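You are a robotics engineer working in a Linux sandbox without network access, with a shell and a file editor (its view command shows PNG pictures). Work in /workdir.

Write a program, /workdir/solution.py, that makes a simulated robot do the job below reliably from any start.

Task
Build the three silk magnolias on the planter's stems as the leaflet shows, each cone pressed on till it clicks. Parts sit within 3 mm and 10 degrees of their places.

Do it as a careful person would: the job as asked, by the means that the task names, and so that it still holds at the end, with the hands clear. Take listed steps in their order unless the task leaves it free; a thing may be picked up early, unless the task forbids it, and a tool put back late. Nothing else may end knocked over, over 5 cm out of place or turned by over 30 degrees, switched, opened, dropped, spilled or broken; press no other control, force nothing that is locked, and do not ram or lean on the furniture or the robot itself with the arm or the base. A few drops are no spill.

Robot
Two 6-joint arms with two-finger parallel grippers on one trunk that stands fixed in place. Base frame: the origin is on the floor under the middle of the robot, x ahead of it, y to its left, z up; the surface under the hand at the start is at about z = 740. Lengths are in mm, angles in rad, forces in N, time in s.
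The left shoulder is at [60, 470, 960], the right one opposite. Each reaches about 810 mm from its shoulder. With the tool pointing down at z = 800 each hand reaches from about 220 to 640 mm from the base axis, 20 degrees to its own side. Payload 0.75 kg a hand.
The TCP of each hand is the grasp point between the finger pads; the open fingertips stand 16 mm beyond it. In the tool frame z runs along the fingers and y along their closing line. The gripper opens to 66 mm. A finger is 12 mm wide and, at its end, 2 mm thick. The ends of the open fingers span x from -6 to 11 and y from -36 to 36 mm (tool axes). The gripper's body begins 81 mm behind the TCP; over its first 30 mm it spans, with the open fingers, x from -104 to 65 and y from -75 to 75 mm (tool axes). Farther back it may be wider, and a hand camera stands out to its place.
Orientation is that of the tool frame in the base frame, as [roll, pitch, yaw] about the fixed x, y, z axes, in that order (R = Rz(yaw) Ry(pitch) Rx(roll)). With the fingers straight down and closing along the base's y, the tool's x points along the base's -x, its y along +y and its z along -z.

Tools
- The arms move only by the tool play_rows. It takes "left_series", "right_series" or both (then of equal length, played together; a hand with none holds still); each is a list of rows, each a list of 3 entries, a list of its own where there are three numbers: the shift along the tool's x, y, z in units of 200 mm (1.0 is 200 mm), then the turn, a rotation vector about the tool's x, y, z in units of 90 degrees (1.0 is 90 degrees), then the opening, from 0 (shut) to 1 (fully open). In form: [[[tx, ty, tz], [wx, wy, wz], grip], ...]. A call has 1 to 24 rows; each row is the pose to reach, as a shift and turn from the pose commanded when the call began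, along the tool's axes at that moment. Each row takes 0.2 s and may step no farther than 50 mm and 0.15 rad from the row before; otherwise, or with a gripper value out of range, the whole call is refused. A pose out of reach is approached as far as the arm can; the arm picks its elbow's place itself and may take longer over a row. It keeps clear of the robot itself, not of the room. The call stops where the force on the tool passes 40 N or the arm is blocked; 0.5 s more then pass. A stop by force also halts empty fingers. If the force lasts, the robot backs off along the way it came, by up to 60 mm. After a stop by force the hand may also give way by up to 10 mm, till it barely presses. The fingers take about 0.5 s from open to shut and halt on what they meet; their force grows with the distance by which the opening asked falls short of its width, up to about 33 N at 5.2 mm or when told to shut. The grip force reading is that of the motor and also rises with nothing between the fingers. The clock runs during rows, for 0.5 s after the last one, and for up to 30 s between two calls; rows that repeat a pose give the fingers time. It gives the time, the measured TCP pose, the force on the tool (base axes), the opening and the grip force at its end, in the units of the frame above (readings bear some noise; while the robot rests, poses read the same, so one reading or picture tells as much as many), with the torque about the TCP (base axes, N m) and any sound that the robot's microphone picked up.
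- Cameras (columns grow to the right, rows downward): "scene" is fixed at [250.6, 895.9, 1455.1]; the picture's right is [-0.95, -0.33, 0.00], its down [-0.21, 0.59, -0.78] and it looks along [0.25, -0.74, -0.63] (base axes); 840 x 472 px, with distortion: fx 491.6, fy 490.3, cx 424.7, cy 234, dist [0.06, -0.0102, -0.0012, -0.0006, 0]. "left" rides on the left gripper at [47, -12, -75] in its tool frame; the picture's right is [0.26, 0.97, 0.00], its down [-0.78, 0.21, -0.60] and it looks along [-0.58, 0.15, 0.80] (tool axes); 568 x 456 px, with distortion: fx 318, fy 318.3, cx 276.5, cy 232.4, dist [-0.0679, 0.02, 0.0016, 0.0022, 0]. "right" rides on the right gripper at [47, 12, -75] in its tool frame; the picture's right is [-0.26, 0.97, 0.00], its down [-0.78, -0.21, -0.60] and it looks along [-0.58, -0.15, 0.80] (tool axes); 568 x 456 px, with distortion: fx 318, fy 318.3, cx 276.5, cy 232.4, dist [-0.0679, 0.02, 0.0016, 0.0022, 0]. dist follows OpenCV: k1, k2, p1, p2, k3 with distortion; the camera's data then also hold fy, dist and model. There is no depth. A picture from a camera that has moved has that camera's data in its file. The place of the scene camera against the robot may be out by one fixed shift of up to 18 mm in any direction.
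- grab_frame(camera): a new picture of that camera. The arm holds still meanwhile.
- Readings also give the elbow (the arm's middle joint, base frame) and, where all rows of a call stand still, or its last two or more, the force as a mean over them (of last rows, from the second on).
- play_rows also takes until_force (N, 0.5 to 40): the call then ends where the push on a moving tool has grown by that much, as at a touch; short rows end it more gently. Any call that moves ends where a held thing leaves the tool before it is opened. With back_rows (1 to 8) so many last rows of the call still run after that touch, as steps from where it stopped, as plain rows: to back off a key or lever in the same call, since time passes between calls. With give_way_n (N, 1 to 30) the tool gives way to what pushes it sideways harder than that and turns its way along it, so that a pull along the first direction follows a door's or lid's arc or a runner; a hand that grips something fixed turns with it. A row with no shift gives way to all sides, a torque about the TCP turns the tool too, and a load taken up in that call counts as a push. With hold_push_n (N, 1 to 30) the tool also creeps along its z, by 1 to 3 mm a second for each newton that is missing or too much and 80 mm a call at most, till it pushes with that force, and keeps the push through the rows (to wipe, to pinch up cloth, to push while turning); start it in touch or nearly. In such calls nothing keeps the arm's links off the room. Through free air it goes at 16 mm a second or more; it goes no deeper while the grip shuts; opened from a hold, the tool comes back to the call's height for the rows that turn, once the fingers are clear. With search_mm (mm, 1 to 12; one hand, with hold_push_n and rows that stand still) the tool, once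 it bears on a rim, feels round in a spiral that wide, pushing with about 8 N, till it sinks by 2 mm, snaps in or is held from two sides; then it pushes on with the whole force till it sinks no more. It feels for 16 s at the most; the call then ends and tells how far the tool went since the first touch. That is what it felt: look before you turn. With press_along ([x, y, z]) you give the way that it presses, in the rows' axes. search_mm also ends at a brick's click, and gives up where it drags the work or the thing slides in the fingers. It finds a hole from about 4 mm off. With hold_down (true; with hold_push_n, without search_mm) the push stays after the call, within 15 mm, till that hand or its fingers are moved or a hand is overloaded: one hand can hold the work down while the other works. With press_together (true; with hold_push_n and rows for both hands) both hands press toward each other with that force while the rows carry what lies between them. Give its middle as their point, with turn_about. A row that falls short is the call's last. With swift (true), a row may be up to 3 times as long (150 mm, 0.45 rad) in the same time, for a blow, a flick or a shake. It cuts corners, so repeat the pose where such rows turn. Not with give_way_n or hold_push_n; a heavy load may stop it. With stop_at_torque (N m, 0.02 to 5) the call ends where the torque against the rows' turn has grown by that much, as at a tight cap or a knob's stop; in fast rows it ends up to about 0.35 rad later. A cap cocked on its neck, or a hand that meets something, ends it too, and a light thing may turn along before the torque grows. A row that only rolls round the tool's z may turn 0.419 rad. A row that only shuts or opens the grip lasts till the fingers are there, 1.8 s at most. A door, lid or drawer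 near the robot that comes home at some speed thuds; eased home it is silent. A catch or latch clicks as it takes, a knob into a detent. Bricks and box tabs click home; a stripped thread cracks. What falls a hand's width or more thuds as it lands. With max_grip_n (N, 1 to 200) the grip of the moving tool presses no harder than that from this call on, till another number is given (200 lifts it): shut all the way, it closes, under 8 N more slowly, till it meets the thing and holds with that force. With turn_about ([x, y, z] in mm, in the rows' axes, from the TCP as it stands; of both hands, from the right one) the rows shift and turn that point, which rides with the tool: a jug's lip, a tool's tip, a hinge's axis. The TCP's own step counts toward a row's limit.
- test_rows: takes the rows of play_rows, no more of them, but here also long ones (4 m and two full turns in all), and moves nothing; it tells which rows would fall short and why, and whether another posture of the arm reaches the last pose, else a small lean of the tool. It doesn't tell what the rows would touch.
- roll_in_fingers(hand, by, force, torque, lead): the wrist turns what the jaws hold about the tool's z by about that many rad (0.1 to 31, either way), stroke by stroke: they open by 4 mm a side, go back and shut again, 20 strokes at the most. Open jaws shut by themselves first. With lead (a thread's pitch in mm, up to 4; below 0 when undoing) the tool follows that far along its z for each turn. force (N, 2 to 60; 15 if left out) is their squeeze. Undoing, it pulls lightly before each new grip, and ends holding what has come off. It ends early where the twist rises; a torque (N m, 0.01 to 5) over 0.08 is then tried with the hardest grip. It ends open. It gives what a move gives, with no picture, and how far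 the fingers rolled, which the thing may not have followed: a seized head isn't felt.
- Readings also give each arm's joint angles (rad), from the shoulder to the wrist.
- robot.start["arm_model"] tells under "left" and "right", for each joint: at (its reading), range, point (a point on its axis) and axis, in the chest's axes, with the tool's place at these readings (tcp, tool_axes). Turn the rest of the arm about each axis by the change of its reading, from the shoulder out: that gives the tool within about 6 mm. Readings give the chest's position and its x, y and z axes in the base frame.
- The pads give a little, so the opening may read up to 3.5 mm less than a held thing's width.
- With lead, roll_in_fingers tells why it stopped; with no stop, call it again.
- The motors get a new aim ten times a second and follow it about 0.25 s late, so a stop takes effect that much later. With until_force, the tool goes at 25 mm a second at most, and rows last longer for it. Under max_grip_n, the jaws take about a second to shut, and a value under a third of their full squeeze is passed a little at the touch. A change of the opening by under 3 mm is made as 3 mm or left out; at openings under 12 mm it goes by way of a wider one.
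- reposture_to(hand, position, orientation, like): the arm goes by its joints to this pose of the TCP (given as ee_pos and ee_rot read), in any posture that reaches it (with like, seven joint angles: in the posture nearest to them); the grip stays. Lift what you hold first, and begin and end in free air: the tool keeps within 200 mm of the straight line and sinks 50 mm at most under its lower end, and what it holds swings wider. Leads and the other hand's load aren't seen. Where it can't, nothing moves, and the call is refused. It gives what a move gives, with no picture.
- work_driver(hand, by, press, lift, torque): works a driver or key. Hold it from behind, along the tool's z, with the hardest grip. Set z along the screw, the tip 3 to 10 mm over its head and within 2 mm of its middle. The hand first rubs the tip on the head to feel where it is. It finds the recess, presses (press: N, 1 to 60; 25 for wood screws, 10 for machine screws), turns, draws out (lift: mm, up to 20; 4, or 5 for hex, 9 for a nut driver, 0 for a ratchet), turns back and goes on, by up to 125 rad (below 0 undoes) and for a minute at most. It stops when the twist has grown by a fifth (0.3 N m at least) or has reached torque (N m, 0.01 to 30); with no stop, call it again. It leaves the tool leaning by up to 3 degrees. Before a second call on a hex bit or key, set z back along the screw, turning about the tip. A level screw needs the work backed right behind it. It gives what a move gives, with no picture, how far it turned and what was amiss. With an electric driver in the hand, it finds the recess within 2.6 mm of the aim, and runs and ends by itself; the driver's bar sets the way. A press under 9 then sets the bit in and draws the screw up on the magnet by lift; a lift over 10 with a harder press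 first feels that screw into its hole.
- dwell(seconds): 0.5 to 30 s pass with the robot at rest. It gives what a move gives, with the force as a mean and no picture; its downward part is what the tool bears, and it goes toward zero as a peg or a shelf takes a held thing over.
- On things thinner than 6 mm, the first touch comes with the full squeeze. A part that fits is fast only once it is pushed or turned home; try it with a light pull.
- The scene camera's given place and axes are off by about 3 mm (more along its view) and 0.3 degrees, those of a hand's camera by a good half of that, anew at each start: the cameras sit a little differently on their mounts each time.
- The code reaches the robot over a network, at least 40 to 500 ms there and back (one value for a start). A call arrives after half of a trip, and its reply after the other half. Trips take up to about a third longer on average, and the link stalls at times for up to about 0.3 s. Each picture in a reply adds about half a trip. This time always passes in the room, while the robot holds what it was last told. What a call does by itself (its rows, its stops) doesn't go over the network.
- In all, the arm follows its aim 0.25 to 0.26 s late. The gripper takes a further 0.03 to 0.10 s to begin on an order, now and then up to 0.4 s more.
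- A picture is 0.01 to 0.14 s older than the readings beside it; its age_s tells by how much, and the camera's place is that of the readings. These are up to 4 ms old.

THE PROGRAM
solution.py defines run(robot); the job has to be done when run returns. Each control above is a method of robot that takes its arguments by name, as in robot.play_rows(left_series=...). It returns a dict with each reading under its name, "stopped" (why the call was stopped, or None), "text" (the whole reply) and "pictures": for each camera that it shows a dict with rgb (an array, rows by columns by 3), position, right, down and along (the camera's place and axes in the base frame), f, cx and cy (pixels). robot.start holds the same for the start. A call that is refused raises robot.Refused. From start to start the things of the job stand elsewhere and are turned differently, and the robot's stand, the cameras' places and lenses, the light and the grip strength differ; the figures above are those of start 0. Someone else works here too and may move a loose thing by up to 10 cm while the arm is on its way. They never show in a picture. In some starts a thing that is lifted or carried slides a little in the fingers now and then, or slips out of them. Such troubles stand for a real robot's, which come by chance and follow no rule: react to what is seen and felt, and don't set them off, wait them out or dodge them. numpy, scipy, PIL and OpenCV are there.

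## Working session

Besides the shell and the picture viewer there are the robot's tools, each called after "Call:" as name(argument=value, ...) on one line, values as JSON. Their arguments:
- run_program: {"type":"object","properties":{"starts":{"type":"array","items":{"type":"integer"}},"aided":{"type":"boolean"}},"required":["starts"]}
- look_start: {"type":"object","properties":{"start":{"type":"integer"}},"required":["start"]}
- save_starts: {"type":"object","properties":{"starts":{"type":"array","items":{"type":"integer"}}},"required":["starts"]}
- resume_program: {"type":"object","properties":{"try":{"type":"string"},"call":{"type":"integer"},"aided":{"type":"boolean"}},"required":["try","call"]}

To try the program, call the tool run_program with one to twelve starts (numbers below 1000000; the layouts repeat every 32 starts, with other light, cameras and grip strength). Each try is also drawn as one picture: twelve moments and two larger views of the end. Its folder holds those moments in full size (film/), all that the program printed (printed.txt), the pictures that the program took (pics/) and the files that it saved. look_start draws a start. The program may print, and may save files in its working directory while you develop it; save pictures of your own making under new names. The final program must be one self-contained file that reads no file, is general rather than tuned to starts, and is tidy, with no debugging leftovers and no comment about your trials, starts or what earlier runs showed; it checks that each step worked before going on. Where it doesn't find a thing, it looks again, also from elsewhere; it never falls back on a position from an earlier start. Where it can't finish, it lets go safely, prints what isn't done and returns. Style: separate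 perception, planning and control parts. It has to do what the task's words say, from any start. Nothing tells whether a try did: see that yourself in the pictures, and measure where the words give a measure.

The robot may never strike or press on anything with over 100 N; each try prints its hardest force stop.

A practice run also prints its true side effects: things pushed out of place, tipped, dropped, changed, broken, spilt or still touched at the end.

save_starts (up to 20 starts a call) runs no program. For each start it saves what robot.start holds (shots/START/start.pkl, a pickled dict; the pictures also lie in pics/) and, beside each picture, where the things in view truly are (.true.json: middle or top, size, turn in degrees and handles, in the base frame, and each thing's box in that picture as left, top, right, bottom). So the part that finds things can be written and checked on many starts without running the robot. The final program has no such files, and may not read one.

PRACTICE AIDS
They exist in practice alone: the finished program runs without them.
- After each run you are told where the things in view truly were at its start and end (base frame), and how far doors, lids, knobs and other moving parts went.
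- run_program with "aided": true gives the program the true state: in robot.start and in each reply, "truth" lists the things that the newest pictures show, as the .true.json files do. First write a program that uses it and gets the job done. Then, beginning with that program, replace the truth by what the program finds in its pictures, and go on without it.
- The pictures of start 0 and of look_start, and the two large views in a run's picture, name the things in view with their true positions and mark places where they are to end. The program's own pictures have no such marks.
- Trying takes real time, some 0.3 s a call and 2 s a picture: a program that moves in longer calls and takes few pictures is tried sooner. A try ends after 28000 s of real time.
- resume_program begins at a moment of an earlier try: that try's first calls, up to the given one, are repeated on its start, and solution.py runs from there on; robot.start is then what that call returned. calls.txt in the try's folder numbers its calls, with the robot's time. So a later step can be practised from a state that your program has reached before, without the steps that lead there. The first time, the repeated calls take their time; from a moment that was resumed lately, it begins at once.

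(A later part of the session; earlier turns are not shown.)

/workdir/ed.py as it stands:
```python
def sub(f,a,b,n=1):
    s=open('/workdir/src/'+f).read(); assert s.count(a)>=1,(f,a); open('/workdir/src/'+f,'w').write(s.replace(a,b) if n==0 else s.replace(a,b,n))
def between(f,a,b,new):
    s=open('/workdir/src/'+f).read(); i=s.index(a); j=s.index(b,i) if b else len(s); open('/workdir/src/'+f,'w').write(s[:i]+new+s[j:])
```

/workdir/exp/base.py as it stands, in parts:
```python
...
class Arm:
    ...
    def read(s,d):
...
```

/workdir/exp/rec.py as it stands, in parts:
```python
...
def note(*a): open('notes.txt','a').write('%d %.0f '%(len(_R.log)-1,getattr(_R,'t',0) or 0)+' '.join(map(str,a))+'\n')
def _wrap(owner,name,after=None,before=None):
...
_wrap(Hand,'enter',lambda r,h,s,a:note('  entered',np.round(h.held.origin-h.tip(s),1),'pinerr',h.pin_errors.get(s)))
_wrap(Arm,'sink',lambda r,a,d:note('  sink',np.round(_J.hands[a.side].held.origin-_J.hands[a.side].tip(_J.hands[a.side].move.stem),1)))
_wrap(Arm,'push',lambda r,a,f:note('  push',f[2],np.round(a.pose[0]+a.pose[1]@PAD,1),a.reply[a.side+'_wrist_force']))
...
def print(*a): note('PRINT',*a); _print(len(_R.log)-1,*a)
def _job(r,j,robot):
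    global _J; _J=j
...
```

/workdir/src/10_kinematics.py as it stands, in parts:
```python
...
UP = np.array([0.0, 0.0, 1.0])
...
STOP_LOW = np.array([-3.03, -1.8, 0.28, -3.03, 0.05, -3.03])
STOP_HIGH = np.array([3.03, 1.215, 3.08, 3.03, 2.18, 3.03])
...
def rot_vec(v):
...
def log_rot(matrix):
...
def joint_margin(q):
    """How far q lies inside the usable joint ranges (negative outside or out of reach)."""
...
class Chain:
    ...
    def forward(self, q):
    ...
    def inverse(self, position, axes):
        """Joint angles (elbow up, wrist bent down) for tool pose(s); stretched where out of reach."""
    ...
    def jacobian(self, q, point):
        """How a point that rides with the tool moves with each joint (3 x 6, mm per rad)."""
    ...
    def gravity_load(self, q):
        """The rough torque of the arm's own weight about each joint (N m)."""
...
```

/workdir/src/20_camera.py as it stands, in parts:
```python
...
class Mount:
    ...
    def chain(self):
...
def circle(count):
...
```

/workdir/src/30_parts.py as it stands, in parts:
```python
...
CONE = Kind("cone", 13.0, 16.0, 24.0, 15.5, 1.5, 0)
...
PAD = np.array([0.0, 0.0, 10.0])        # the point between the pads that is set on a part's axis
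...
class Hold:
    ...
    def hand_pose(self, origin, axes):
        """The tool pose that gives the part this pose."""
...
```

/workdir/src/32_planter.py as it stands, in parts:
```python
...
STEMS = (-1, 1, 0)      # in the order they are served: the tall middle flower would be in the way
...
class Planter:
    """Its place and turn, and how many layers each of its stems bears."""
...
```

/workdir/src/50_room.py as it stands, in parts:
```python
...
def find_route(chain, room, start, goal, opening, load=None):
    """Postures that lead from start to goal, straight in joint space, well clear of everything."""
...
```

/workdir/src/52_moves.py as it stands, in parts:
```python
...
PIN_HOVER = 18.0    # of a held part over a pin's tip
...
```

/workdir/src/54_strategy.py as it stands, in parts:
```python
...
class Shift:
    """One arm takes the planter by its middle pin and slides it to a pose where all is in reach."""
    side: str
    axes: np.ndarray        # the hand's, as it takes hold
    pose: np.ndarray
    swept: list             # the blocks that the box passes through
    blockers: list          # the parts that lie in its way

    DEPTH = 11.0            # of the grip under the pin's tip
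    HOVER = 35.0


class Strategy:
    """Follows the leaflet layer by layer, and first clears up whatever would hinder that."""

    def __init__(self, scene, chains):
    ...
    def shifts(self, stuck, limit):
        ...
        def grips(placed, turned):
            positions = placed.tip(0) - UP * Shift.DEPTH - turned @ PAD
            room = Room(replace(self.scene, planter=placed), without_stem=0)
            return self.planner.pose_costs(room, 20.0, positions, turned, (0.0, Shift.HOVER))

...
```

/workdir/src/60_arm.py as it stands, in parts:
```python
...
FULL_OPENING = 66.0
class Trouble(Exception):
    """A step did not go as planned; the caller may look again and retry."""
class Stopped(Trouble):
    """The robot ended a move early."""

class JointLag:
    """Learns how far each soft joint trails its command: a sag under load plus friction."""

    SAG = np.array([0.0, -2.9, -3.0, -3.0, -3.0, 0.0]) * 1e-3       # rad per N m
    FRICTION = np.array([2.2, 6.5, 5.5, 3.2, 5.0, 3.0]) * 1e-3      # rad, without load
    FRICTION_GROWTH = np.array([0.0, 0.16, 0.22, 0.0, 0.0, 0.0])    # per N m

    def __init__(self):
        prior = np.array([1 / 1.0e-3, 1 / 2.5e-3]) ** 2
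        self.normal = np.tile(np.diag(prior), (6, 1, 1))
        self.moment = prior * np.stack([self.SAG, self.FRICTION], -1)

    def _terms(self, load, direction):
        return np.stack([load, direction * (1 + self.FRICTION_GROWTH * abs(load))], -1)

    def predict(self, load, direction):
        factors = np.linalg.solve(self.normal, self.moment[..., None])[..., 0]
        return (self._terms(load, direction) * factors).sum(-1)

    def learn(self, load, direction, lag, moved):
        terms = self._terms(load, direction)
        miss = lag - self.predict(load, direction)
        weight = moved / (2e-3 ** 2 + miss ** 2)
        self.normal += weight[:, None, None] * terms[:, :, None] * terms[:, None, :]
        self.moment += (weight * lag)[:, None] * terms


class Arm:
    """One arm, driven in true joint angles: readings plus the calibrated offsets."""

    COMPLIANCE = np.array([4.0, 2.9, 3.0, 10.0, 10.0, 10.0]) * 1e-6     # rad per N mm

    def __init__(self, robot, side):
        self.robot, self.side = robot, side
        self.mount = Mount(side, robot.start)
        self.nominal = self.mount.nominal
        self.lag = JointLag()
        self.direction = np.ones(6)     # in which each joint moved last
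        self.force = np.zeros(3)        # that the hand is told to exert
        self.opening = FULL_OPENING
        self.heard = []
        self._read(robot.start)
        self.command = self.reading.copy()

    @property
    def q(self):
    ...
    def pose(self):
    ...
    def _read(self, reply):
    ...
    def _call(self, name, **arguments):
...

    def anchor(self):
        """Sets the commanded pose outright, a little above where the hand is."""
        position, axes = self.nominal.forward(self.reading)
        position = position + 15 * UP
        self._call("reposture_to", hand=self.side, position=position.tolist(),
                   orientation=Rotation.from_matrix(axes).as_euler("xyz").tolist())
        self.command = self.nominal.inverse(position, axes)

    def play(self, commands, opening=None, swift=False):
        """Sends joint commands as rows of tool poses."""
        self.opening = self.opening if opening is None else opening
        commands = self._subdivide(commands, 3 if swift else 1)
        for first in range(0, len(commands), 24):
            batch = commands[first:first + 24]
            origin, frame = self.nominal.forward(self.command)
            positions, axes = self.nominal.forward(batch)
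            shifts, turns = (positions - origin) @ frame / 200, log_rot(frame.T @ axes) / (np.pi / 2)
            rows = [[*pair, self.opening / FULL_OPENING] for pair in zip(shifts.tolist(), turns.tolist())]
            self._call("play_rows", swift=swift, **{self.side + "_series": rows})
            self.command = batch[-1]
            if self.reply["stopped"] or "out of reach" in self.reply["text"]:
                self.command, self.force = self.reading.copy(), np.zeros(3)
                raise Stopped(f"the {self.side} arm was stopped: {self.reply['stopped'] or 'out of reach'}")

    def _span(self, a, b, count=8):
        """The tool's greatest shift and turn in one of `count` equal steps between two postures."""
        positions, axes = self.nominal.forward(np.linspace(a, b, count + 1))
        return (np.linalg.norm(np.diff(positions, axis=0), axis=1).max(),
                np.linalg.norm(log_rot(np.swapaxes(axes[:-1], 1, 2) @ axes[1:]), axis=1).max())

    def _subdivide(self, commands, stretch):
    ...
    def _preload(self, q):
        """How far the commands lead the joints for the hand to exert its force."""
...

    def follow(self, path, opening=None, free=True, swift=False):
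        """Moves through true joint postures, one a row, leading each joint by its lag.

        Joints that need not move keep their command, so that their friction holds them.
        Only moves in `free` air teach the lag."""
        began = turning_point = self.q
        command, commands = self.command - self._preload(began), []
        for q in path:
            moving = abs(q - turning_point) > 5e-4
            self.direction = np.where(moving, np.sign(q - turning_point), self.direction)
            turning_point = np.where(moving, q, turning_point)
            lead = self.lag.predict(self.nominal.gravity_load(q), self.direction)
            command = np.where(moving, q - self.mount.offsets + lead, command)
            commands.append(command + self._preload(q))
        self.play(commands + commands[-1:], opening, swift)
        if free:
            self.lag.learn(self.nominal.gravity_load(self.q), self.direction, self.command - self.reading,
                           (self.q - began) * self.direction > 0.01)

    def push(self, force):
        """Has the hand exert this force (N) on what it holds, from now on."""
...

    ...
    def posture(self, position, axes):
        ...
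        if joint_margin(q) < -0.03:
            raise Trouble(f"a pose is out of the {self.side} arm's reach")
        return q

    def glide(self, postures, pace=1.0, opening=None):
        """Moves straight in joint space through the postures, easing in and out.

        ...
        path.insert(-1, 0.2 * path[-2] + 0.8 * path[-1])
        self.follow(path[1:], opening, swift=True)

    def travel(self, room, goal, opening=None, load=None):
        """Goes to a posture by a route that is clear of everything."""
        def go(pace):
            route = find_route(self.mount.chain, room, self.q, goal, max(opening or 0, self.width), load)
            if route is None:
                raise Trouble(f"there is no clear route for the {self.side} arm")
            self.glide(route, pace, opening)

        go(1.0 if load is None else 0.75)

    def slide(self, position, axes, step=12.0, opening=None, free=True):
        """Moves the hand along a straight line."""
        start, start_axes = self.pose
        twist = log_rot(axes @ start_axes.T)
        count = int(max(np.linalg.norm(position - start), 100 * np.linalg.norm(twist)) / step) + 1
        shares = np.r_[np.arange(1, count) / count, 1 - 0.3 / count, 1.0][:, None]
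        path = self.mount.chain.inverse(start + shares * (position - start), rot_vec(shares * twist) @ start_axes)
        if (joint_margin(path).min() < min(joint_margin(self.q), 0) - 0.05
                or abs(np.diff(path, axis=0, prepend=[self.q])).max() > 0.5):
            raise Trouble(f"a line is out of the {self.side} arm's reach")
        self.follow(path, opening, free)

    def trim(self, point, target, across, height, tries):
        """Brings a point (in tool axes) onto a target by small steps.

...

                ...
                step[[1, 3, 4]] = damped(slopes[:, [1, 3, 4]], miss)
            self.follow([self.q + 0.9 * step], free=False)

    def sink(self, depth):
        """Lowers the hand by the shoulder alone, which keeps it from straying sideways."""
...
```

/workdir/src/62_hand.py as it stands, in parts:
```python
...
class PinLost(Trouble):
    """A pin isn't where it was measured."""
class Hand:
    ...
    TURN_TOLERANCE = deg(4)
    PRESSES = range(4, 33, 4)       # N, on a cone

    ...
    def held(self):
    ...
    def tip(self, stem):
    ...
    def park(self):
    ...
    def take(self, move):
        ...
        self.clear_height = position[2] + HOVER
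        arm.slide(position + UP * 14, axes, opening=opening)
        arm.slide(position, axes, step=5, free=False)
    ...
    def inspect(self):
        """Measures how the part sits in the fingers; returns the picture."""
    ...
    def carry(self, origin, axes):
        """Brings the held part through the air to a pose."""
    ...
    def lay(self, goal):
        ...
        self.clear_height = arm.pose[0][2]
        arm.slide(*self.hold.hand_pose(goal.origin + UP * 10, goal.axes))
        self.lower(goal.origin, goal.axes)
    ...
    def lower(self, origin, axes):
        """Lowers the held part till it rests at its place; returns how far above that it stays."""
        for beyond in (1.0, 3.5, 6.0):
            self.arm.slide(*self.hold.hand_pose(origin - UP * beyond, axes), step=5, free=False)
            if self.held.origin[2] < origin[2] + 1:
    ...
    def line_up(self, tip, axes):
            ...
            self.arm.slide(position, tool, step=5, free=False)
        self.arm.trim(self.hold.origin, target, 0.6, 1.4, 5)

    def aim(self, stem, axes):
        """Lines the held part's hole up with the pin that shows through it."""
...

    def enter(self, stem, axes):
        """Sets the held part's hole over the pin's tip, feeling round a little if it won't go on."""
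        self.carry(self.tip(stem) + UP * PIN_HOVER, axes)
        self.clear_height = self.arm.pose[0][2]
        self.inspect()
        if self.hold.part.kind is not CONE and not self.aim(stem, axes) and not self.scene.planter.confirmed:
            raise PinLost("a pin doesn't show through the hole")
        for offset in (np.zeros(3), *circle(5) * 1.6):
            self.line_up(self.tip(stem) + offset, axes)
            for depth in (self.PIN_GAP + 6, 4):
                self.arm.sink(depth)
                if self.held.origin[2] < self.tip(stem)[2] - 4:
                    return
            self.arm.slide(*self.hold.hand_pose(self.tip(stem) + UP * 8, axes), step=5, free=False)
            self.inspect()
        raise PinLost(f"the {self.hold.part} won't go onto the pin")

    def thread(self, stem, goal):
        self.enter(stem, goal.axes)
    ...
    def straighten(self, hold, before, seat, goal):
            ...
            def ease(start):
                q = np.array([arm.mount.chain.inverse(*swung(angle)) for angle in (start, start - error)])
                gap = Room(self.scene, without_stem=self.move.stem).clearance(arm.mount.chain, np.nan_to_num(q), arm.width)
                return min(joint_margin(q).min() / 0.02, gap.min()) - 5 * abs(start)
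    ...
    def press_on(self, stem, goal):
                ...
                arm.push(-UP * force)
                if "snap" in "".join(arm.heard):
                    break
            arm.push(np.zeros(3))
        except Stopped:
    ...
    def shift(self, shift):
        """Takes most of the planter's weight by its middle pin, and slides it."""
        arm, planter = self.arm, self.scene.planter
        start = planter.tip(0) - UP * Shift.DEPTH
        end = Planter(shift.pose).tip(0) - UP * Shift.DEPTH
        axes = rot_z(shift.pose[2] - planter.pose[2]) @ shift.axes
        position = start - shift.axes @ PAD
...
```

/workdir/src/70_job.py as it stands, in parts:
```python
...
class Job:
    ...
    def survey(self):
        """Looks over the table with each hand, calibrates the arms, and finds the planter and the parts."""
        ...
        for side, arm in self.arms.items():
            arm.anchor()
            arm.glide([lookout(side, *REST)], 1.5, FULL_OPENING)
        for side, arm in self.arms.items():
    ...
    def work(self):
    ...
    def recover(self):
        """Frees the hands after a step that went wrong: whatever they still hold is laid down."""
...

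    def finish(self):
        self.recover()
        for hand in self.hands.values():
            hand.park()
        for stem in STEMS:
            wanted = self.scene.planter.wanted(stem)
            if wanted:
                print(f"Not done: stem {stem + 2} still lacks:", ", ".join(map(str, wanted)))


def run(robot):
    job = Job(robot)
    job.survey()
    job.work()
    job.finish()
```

```bash
cd /workdir; python3 - <<'EOF'
from ed import *
sub('60_arm.py','''        self.heard = []
        self._read(robot.start)
        self.command = self.reading.copy()
''','''        self.heard = []
        self._read(robot.start)
        self.command = self.reading.copy()
        self.anchored = False           # whether the command that the robot holds is known exactly
''')
between('60_arm.py','    def anchor(self):','    def _span','''    def anchor(self):
        """Sets the commanded pose outright, a little above where the hand is."""
        command = np.clip(self.reading - [0, 0.03, 0, 0, 0, 0], STOP_LOW + 0.02, STOP_HIGH - 0.02)
        position, axes = self.nominal.forward(command)
        self._call("reposture_to", hand=self.side, position=position.tolist(),
                   orientation=Rotation.from_matrix(axes).as_euler("xyz").tolist(),
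                   like=np.insert(command, 2, 0.0).tolist())
        self.command, self.force, self.anchored = command, np.zeros(3), True

    def play(self, commands, opening=None, swift=False):
        """Sends joint commands as rows of tool poses."""
        self.opening = self.opening if opening is None else opening
        commands = self._subdivide(np.clip(commands, STOP_LOW, STOP_HIGH), 3 if swift else 1)
        for first in range(0, len(commands), 24):
            batch = commands[first:first + 24]
            origin, frame = self.nominal.forward(self.command)
            positions, axes = self.nominal.forward(batch)
            shifts, turns = (positions - origin) @ frame / 200, log_rot(frame.T @ axes) / (np.pi / 2)
            rows = [[*pair, self.opening / FULL_OPENING] for pair in zip(shifts.tolist(), turns.tolist())]
            self._call("play_rows", swift=swift, **{self.side + "_series": rows})
            self.command = batch[-1]
            stopped = self.reply["stopped"]
            if stopped or "out of reach" in self.reply["text"]:
                self.command = self.reading + (0.0 if stopped else self._lead(self.q))
                self.force, self.anchored = np.zeros(3), False
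                raise Stopped(f"the {self.side} arm was stopped: {stopped or 'out of reach'}")

''')
between('60_arm.py','    def follow(self','    def push(self','''    def _lead(self, q):
        """How far the commands must lead the joints for them to get to q, the way they are going."""
        return self.lag.predict(self.nominal.gravity_load(q), self.direction)

    def follow(self, path, opening=None, swift=False, insist=False):
        """Moves through true joint postures, one a row, leading each joint by its lag.

        Joints that need not move keep their command, so that their friction holds them.
        To `insist` is to go on from the last command where the heavy joints have fallen short of it."""
        began = turning_point = self.q
        command, commands, was_going = self.command - self._preload(began), [], self.direction
        shortfall = np.maximum(was_going * (command - self.reading - self._lead(began)), 0) * insist * self.HEAVY
        for q in path:
            moving = abs(q - turning_point) > 5e-4
            self.direction = np.where(moving, np.sign(q - turning_point), self.direction)
            turning_point = np.where(moving, q, turning_point)
            lead = self._lead(q) + shortfall * was_going * (self.direction == was_going)
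            command = np.where(moving, q - self.mount.offsets + lead, command)
            commands.append(command + self._preload(q))
        self.play(commands + commands[-1:], opening, swift)

    def learn_lag(self, began):
        """Learns from a move through free air."""
        if self.anchored:
            self.lag.learn(self.nominal.gravity_load(self.q), self.direction, self.command - self.reading,
                           (self.q - began) * self.direction > 0.01)

''')
sub('60_arm.py','''     # rad per N mm
''','''     # rad per N mm
    HEAVY = np.array([0, 1, 1, 0, 0, 0])    # the joints that bear the arm's weight
''')
sub('60_arm.py','''        self.follow(path[1:], opening, swift=True)
''','''        self.follow(path[1:], opening, swift=True)
        self.learn_lag(path[0])
''')
between('60_arm.py','    def travel(self','    def trim(self','''    def travel(self, room, goal, opening=None, load=None):
        """Goes to a posture by a route that is clear of everything."""
        if not self.anchored:
            self.anchor()
        route = find_route(self.mount.chain, room, self.q, goal, max(opening or 0, self.width), load)
        if route is None:
            raise Trouble(f"there is no clear route for the {self.side} arm")
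        self.glide(route, 1.0 if load is None else 0.75, opening)

    def slide(self, position, axes, step=12.0, opening=None, free=False, insist=False):
        """Moves the hand along a straight line; `free` tells that it touches nothing on the way."""
        began, (start, start_axes) = self.q, self.pose
        twist = log_rot(axes @ start_axes.T)
        count = int(max(np.linalg.norm(position - start), 100 * np.linalg.norm(twist)) / step) + 1
        shares = np.r_[np.arange(1, count) / count, 1 - 0.3 / count, 1.0][:, None]
        path = self.mount.chain.inverse(start + shares * (position - start), rot_vec(shares * twist) @ start_axes)
        if (joint_margin(path).min() < min(joint_margin(began), 0) - 0.08
                or abs(np.diff(path, axis=0, prepend=[began])).max() > 0.5):
            raise OutOfReach(f"a line is out of the {self.side} arm's reach")
        self.follow(path, opening, insist=insist)
        if free:
            self.learn_lag(began)

''')
sub('60_arm.py','self.follow([self.q + 0.9 * step], free=False)','self.follow([self.q + 0.9 * step], insist=True)')
between('60_arm.py','    def sink(self',None,'''    def sink(self, depth, force=0.0):
        """Lowers the hand by the shoulder alone, which keeps it from straying sideways: by `depth`,
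        and by as much more as makes it bear with `force` on whatever it meets there."""
        lever = -self.mount.chain.jacobian(self.q, self.pose[0])[2, 1]
        step = np.eye(6)[1] * (depth / lever + 1.3 * force * lever * self.COMPLIANCE[1])
        self.follow([self.q + share * step for share in (0.25, 0.5, 0.75, 1.0)], insist=True)
''')
sub('60_arm.py','''class JointLag:''','''class OutOfReach(Trouble):
    """A move was not begun, as the arm could not have made it."""


class JointLag:''')
sub('60_arm.py','raise Trouble(f"a pose is out of','raise OutOfReach(f"a pose is out of')
s=open('src/62_hand.py').read().replace(', free=False','')
open('src/62_hand.py','w').write(s)
sub('62_hand.py','''            self.arm.slide(np.r_[position[:2], self.clear_height], axes)
''','''            try:
                self.arm.slide(np.r_[position[:2], self.clear_height], axes)
            except OutOfReach:
                self.arm.sink(position[2] - self.clear_height)
''')
sub('62_hand.py','arm.slide(position + UP * 14, axes, opening=opening)','arm.slide(position + UP * 14, axes, opening=opening, free=True)')
sub('62_hand.py','arm.slide(*self.hold.hand_pose(goal.origin + UP * 10, goal.axes))','arm.slide(*self.hold.hand_pose(goal.origin + UP * 10, goal.axes), free=True)')
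sub('62_hand.py','''        for beyond in (1.0, 3.5, 6.0):
            self.arm.slide(*self.hold.hand_pose(origin - UP * beyond, axes), step=5)''','''        for beyond in (1.0, 2.0, 2.0):
            self.arm.slide(*self.hold.hand_pose(origin - UP * beyond, axes), step=5, insist=True)''')
sub('62_hand.py','target, 0.6, 1.4, 5)','target, 0.8, 1.5, 5)')
between('62_hand.py','    def enter(self','    def thread(self','''    def enter(self, stem, axes):
        """Sets the held part's hole over the pin's tip, feeling round a little if it won't go on."""
        self.carry(self.tip(stem) + UP * PIN_HOVER, axes)
        self.clear_height = self.arm.pose[0][2]
        for offset in (*np.zeros((2, 3)), *circle(5) * 1.5):
            self.inspect()
            if self.hold.part.kind is not CONE and not self.aim(stem, axes) and not self.scene.planter.confirmed:
                raise PinLost("a pin doesn't show through the hole")
            self.line_up(self.tip(stem) + offset, axes)
            for depth, force in ((self.held.origin[2] - self.tip(stem)[2] + 1, 6.0), (0.0, 5.0)):
                self.arm.sink(depth, force)
                if self.held.origin[2] < self.tip(stem)[2] - 4.5:
                    return
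            self.arm.slide(*self.hold.hand_pose(self.tip(stem) + UP * 7, axes), step=5)
        raise PinLost(f"the {self.hold.part} won't go onto the pin")

''')
sub('62_hand.py','np.nan_to_num(q), arm.width','q, arm.width')
sub('62_hand.py','''                if "snap" in "".join(arm.heard):
                    break
''','''                if "snap" in "".join(arm.heard) or np.linalg.norm(self.held.origin - goal.origin) > 7.5:
                    break
''')
sub('62_hand.py','PRESSES = range(4, 33, 4) ','PRESSES = range(8, 33, 4) ')
sub('62_hand.py','''        start = planter.tip(0) - UP * Shift.DEPTH
        end = Planter(shift.pose).tip(0) - UP * Shift.DEPTH
''','''        start = Shift.grip_point(planter)
        end = Shift.grip_point(Planter(shift.pose, planter.layers))
''')
sub('54_strategy.py','''    DEPTH = 11.0            # of the grip under the pin's tip
    HOVER = 35.0
''','''    HOVER = 35.0

    @staticmethod
    def grip_point(planter):
        return planter.tip(0) - UP * (11.0 if planter.layers[0] < 3 else 6.5)
''')
sub('54_strategy.py','placed.tip(0) - UP * Shift.DEPTH - turned','Shift.grip_point(placed) - turned')
sub('70_job.py','''            arm.anchor()
''','''            arm.anchor()
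''')
between('70_job.py','    def finish(self):',None,'''    def finish(self):
        """Lets go, takes the hands away and tells what is left undone."""
        for _ in range(3):
            try:
                self.recover()
                for hand in self.hands.values():
                    hand.park()
                break
            except Trouble as trouble:
                print(trouble)
        if self.scene.planter is None:
            print("Not done: none of the flowers is built.")
            return
        for stem in STEMS:
            wanted = self.scene.planter.wanted(stem)
            if wanted:
                print(f"Not done: stem {stem + 2} still lacks:", ", ".join(map(str, wanted)))


def run(robot):
    job = Job(robot)
    try:
        job.survey()
        job.work()
    except Trouble as trouble:
        print(trouble)
    job.finish()
''')
s=open('exp/rec.py').read()
s=s.replace("lambda r,a,d:note('  sink',np.round(_J.hands[a.side].held.origin-_J.hands[a.side].tip(_J.hands[a.side].move.stem),1)))","lambda r,a,d,f=0:f and note('  sink',np.round(_J.hands[a.side].held.origin-_J.hands[a.side].tip(_J.hands[a.side].move.stem),1),'elbow %.2f'%a.q[2]))")
s=s.replace("def _job(r,j,robot)","_wrap(Arm,'grip',lambda r,a,o:o==0 and note('  grip',a.width,np.round(a.pose[0]+a.pose[1]@PAD,1)))\ndef _job(r,j,robot)")
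open('exp/rec.py','w').write(s)
EOF
cat build.py; cat off.py | head -50; cat plan_all.py
```

```text
import sys,glob
# usage: build.py [dev main files...]  -> solution.py
src=''.join(open(f).read() for f in sorted(glob.glob('/workdir/src/*.py')))
for f in sys.argv[1:]: src+='\n'+open(f).read()
open('/workdir/solution.py','w').write(src.rstrip()+'\n'); compile(src,'solution.py','exec')
exec(open('dev.py').read())
import warnings; warnings.simplefilter('ignore')
KN={'leaf pair':LEAF,'wide petal ring':WIDE,'narrow petal ring':NARROW,'stamen ring':STAMEN,'flower cone':CONE}
CH={s:Chain(SHOULDER[s]) for s in SIDES}
def scenes():
    SC=pickle.load(open('/workdir/scenes.pkl','rb')); K={k.name:k for k in LAYERS}; out=[]
    for S in SC:
        g=Ground(); g.wood,g.known=S.ground.wood,S.ground.known; g._derive()
        out.append(Scene(Planter(S.planter.pose),[Part(K[p.kind.name],p.pink,p.origin,p.axes) for p in S.loose],g))
    return out
exec(open('off.py').read())
SC=scenes()
def routeok(S,m):
    p=m.part; ch=CH[m.side]; pos,ax=grasp_pose(p,m.azimuth,m.tilt); h=Hold.of(p,pos,ax); a=ch.inverse(pos+HOVER*UP,ax)
    pos2,ax2=h.hand_pose(m.goal.origin,m.goal.axes); lift=HOVER if m.stem is None else S.planter.tip(m.stem)[2]-m.goal.origin[2]+PIN_HOVER
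    b=ch.inverse(pos2+lift*UP,ax2); assert joint_margin(b)>0
    return find_route(ch,Room(S,p),a,b,p.kind.width,h.balls()) is not None and find_route(ch,Room(S),lookout(m.side,*REST),a,30) is not None
for s in map(int,sys.argv[1:]):
    S=SC[s]; o=[]; t=time.time(); n=0
    for k in range(50):
        m=Strategy(S,CH).next_step(n<4)
        if m is None: break
        if isinstance(m,Shift):
            d=m.pose-S.planter.pose; o.append('SHIFT[%s %.0f,%.0f,%.0f]'%(m.side[0],d[0],d[1],np.degrees(d[2]))); S.planter.pose=m.pose; n+=1; continue
        tag=m.part.kind.name[0]+m.side[0].upper()+('' if routeok(S,m) else 'NOROUTE'); S.loose.remove(m.part)
        if m.stem is None: m.goal.relays=m.part.relays+1; S.loose.append(m.goal); tag+='>'
        else: S.planter.layers[m.stem]+=1; tag+='%.0f'%m.cost
        o.append(tag)
    print(s,'OK' if not S.loose else 'LEFT '+str([str(p) for p in S.loose]),len(o),' '.join(o),'%.0fs'%(time.time()-t),flush=True)
```

```bash
cd /workdir && ls && wc -l src/* && cat build.py
```

```text
ba.pkl
ba0.py
build.py
cache
cal27.py
cmds.py
dev.py
draft.py
draw.py
ed.py
exp
kin_test.py
mm.py
mont.py
o1.txt
o2.txt
obs.pkl
obs7.pkl
off.py
pics
plan_all.py
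plot.py
prof.py
runs
scenes.pkl
shots
solution.py
src
src_old
start0
stats.py
t.py
t1.py
t10.py
t2.py
t3.py
t4.py
t5.py
t6.py
t7.py
t8.py
t9.py
t_body.py
t_noise.py
t_noise2.py
v
    15 src/00_head.py
   132 src/10_kinematics.py
   305 src/20_camera.py
   355 src/30_parts.py
   122 src/32_planter.py
    53 src/35_calibrate.py
   139 src/40_scene.py
    86 src/50_room.py
   204 src/52_moves.py
   146 src/54_strategy.py
    52 src/56_lookouts.py
   249 src/60_arm.py
   290 src/62_hand.py
   170 src/70_job.py
  2318 total
import sys,glob
# usage: build.py [dev main files...]  -> solution.py
src=''.join(open(f).read() for f in sorted(glob.glob('/workdir/src/*.py')))
for f in sys.argv[1:]: src+='\n'+open(f).read()
open('/workdir/solution.py','w').write(src.rstrip()+'\n'); compile(src,'solution.py','exec')
```

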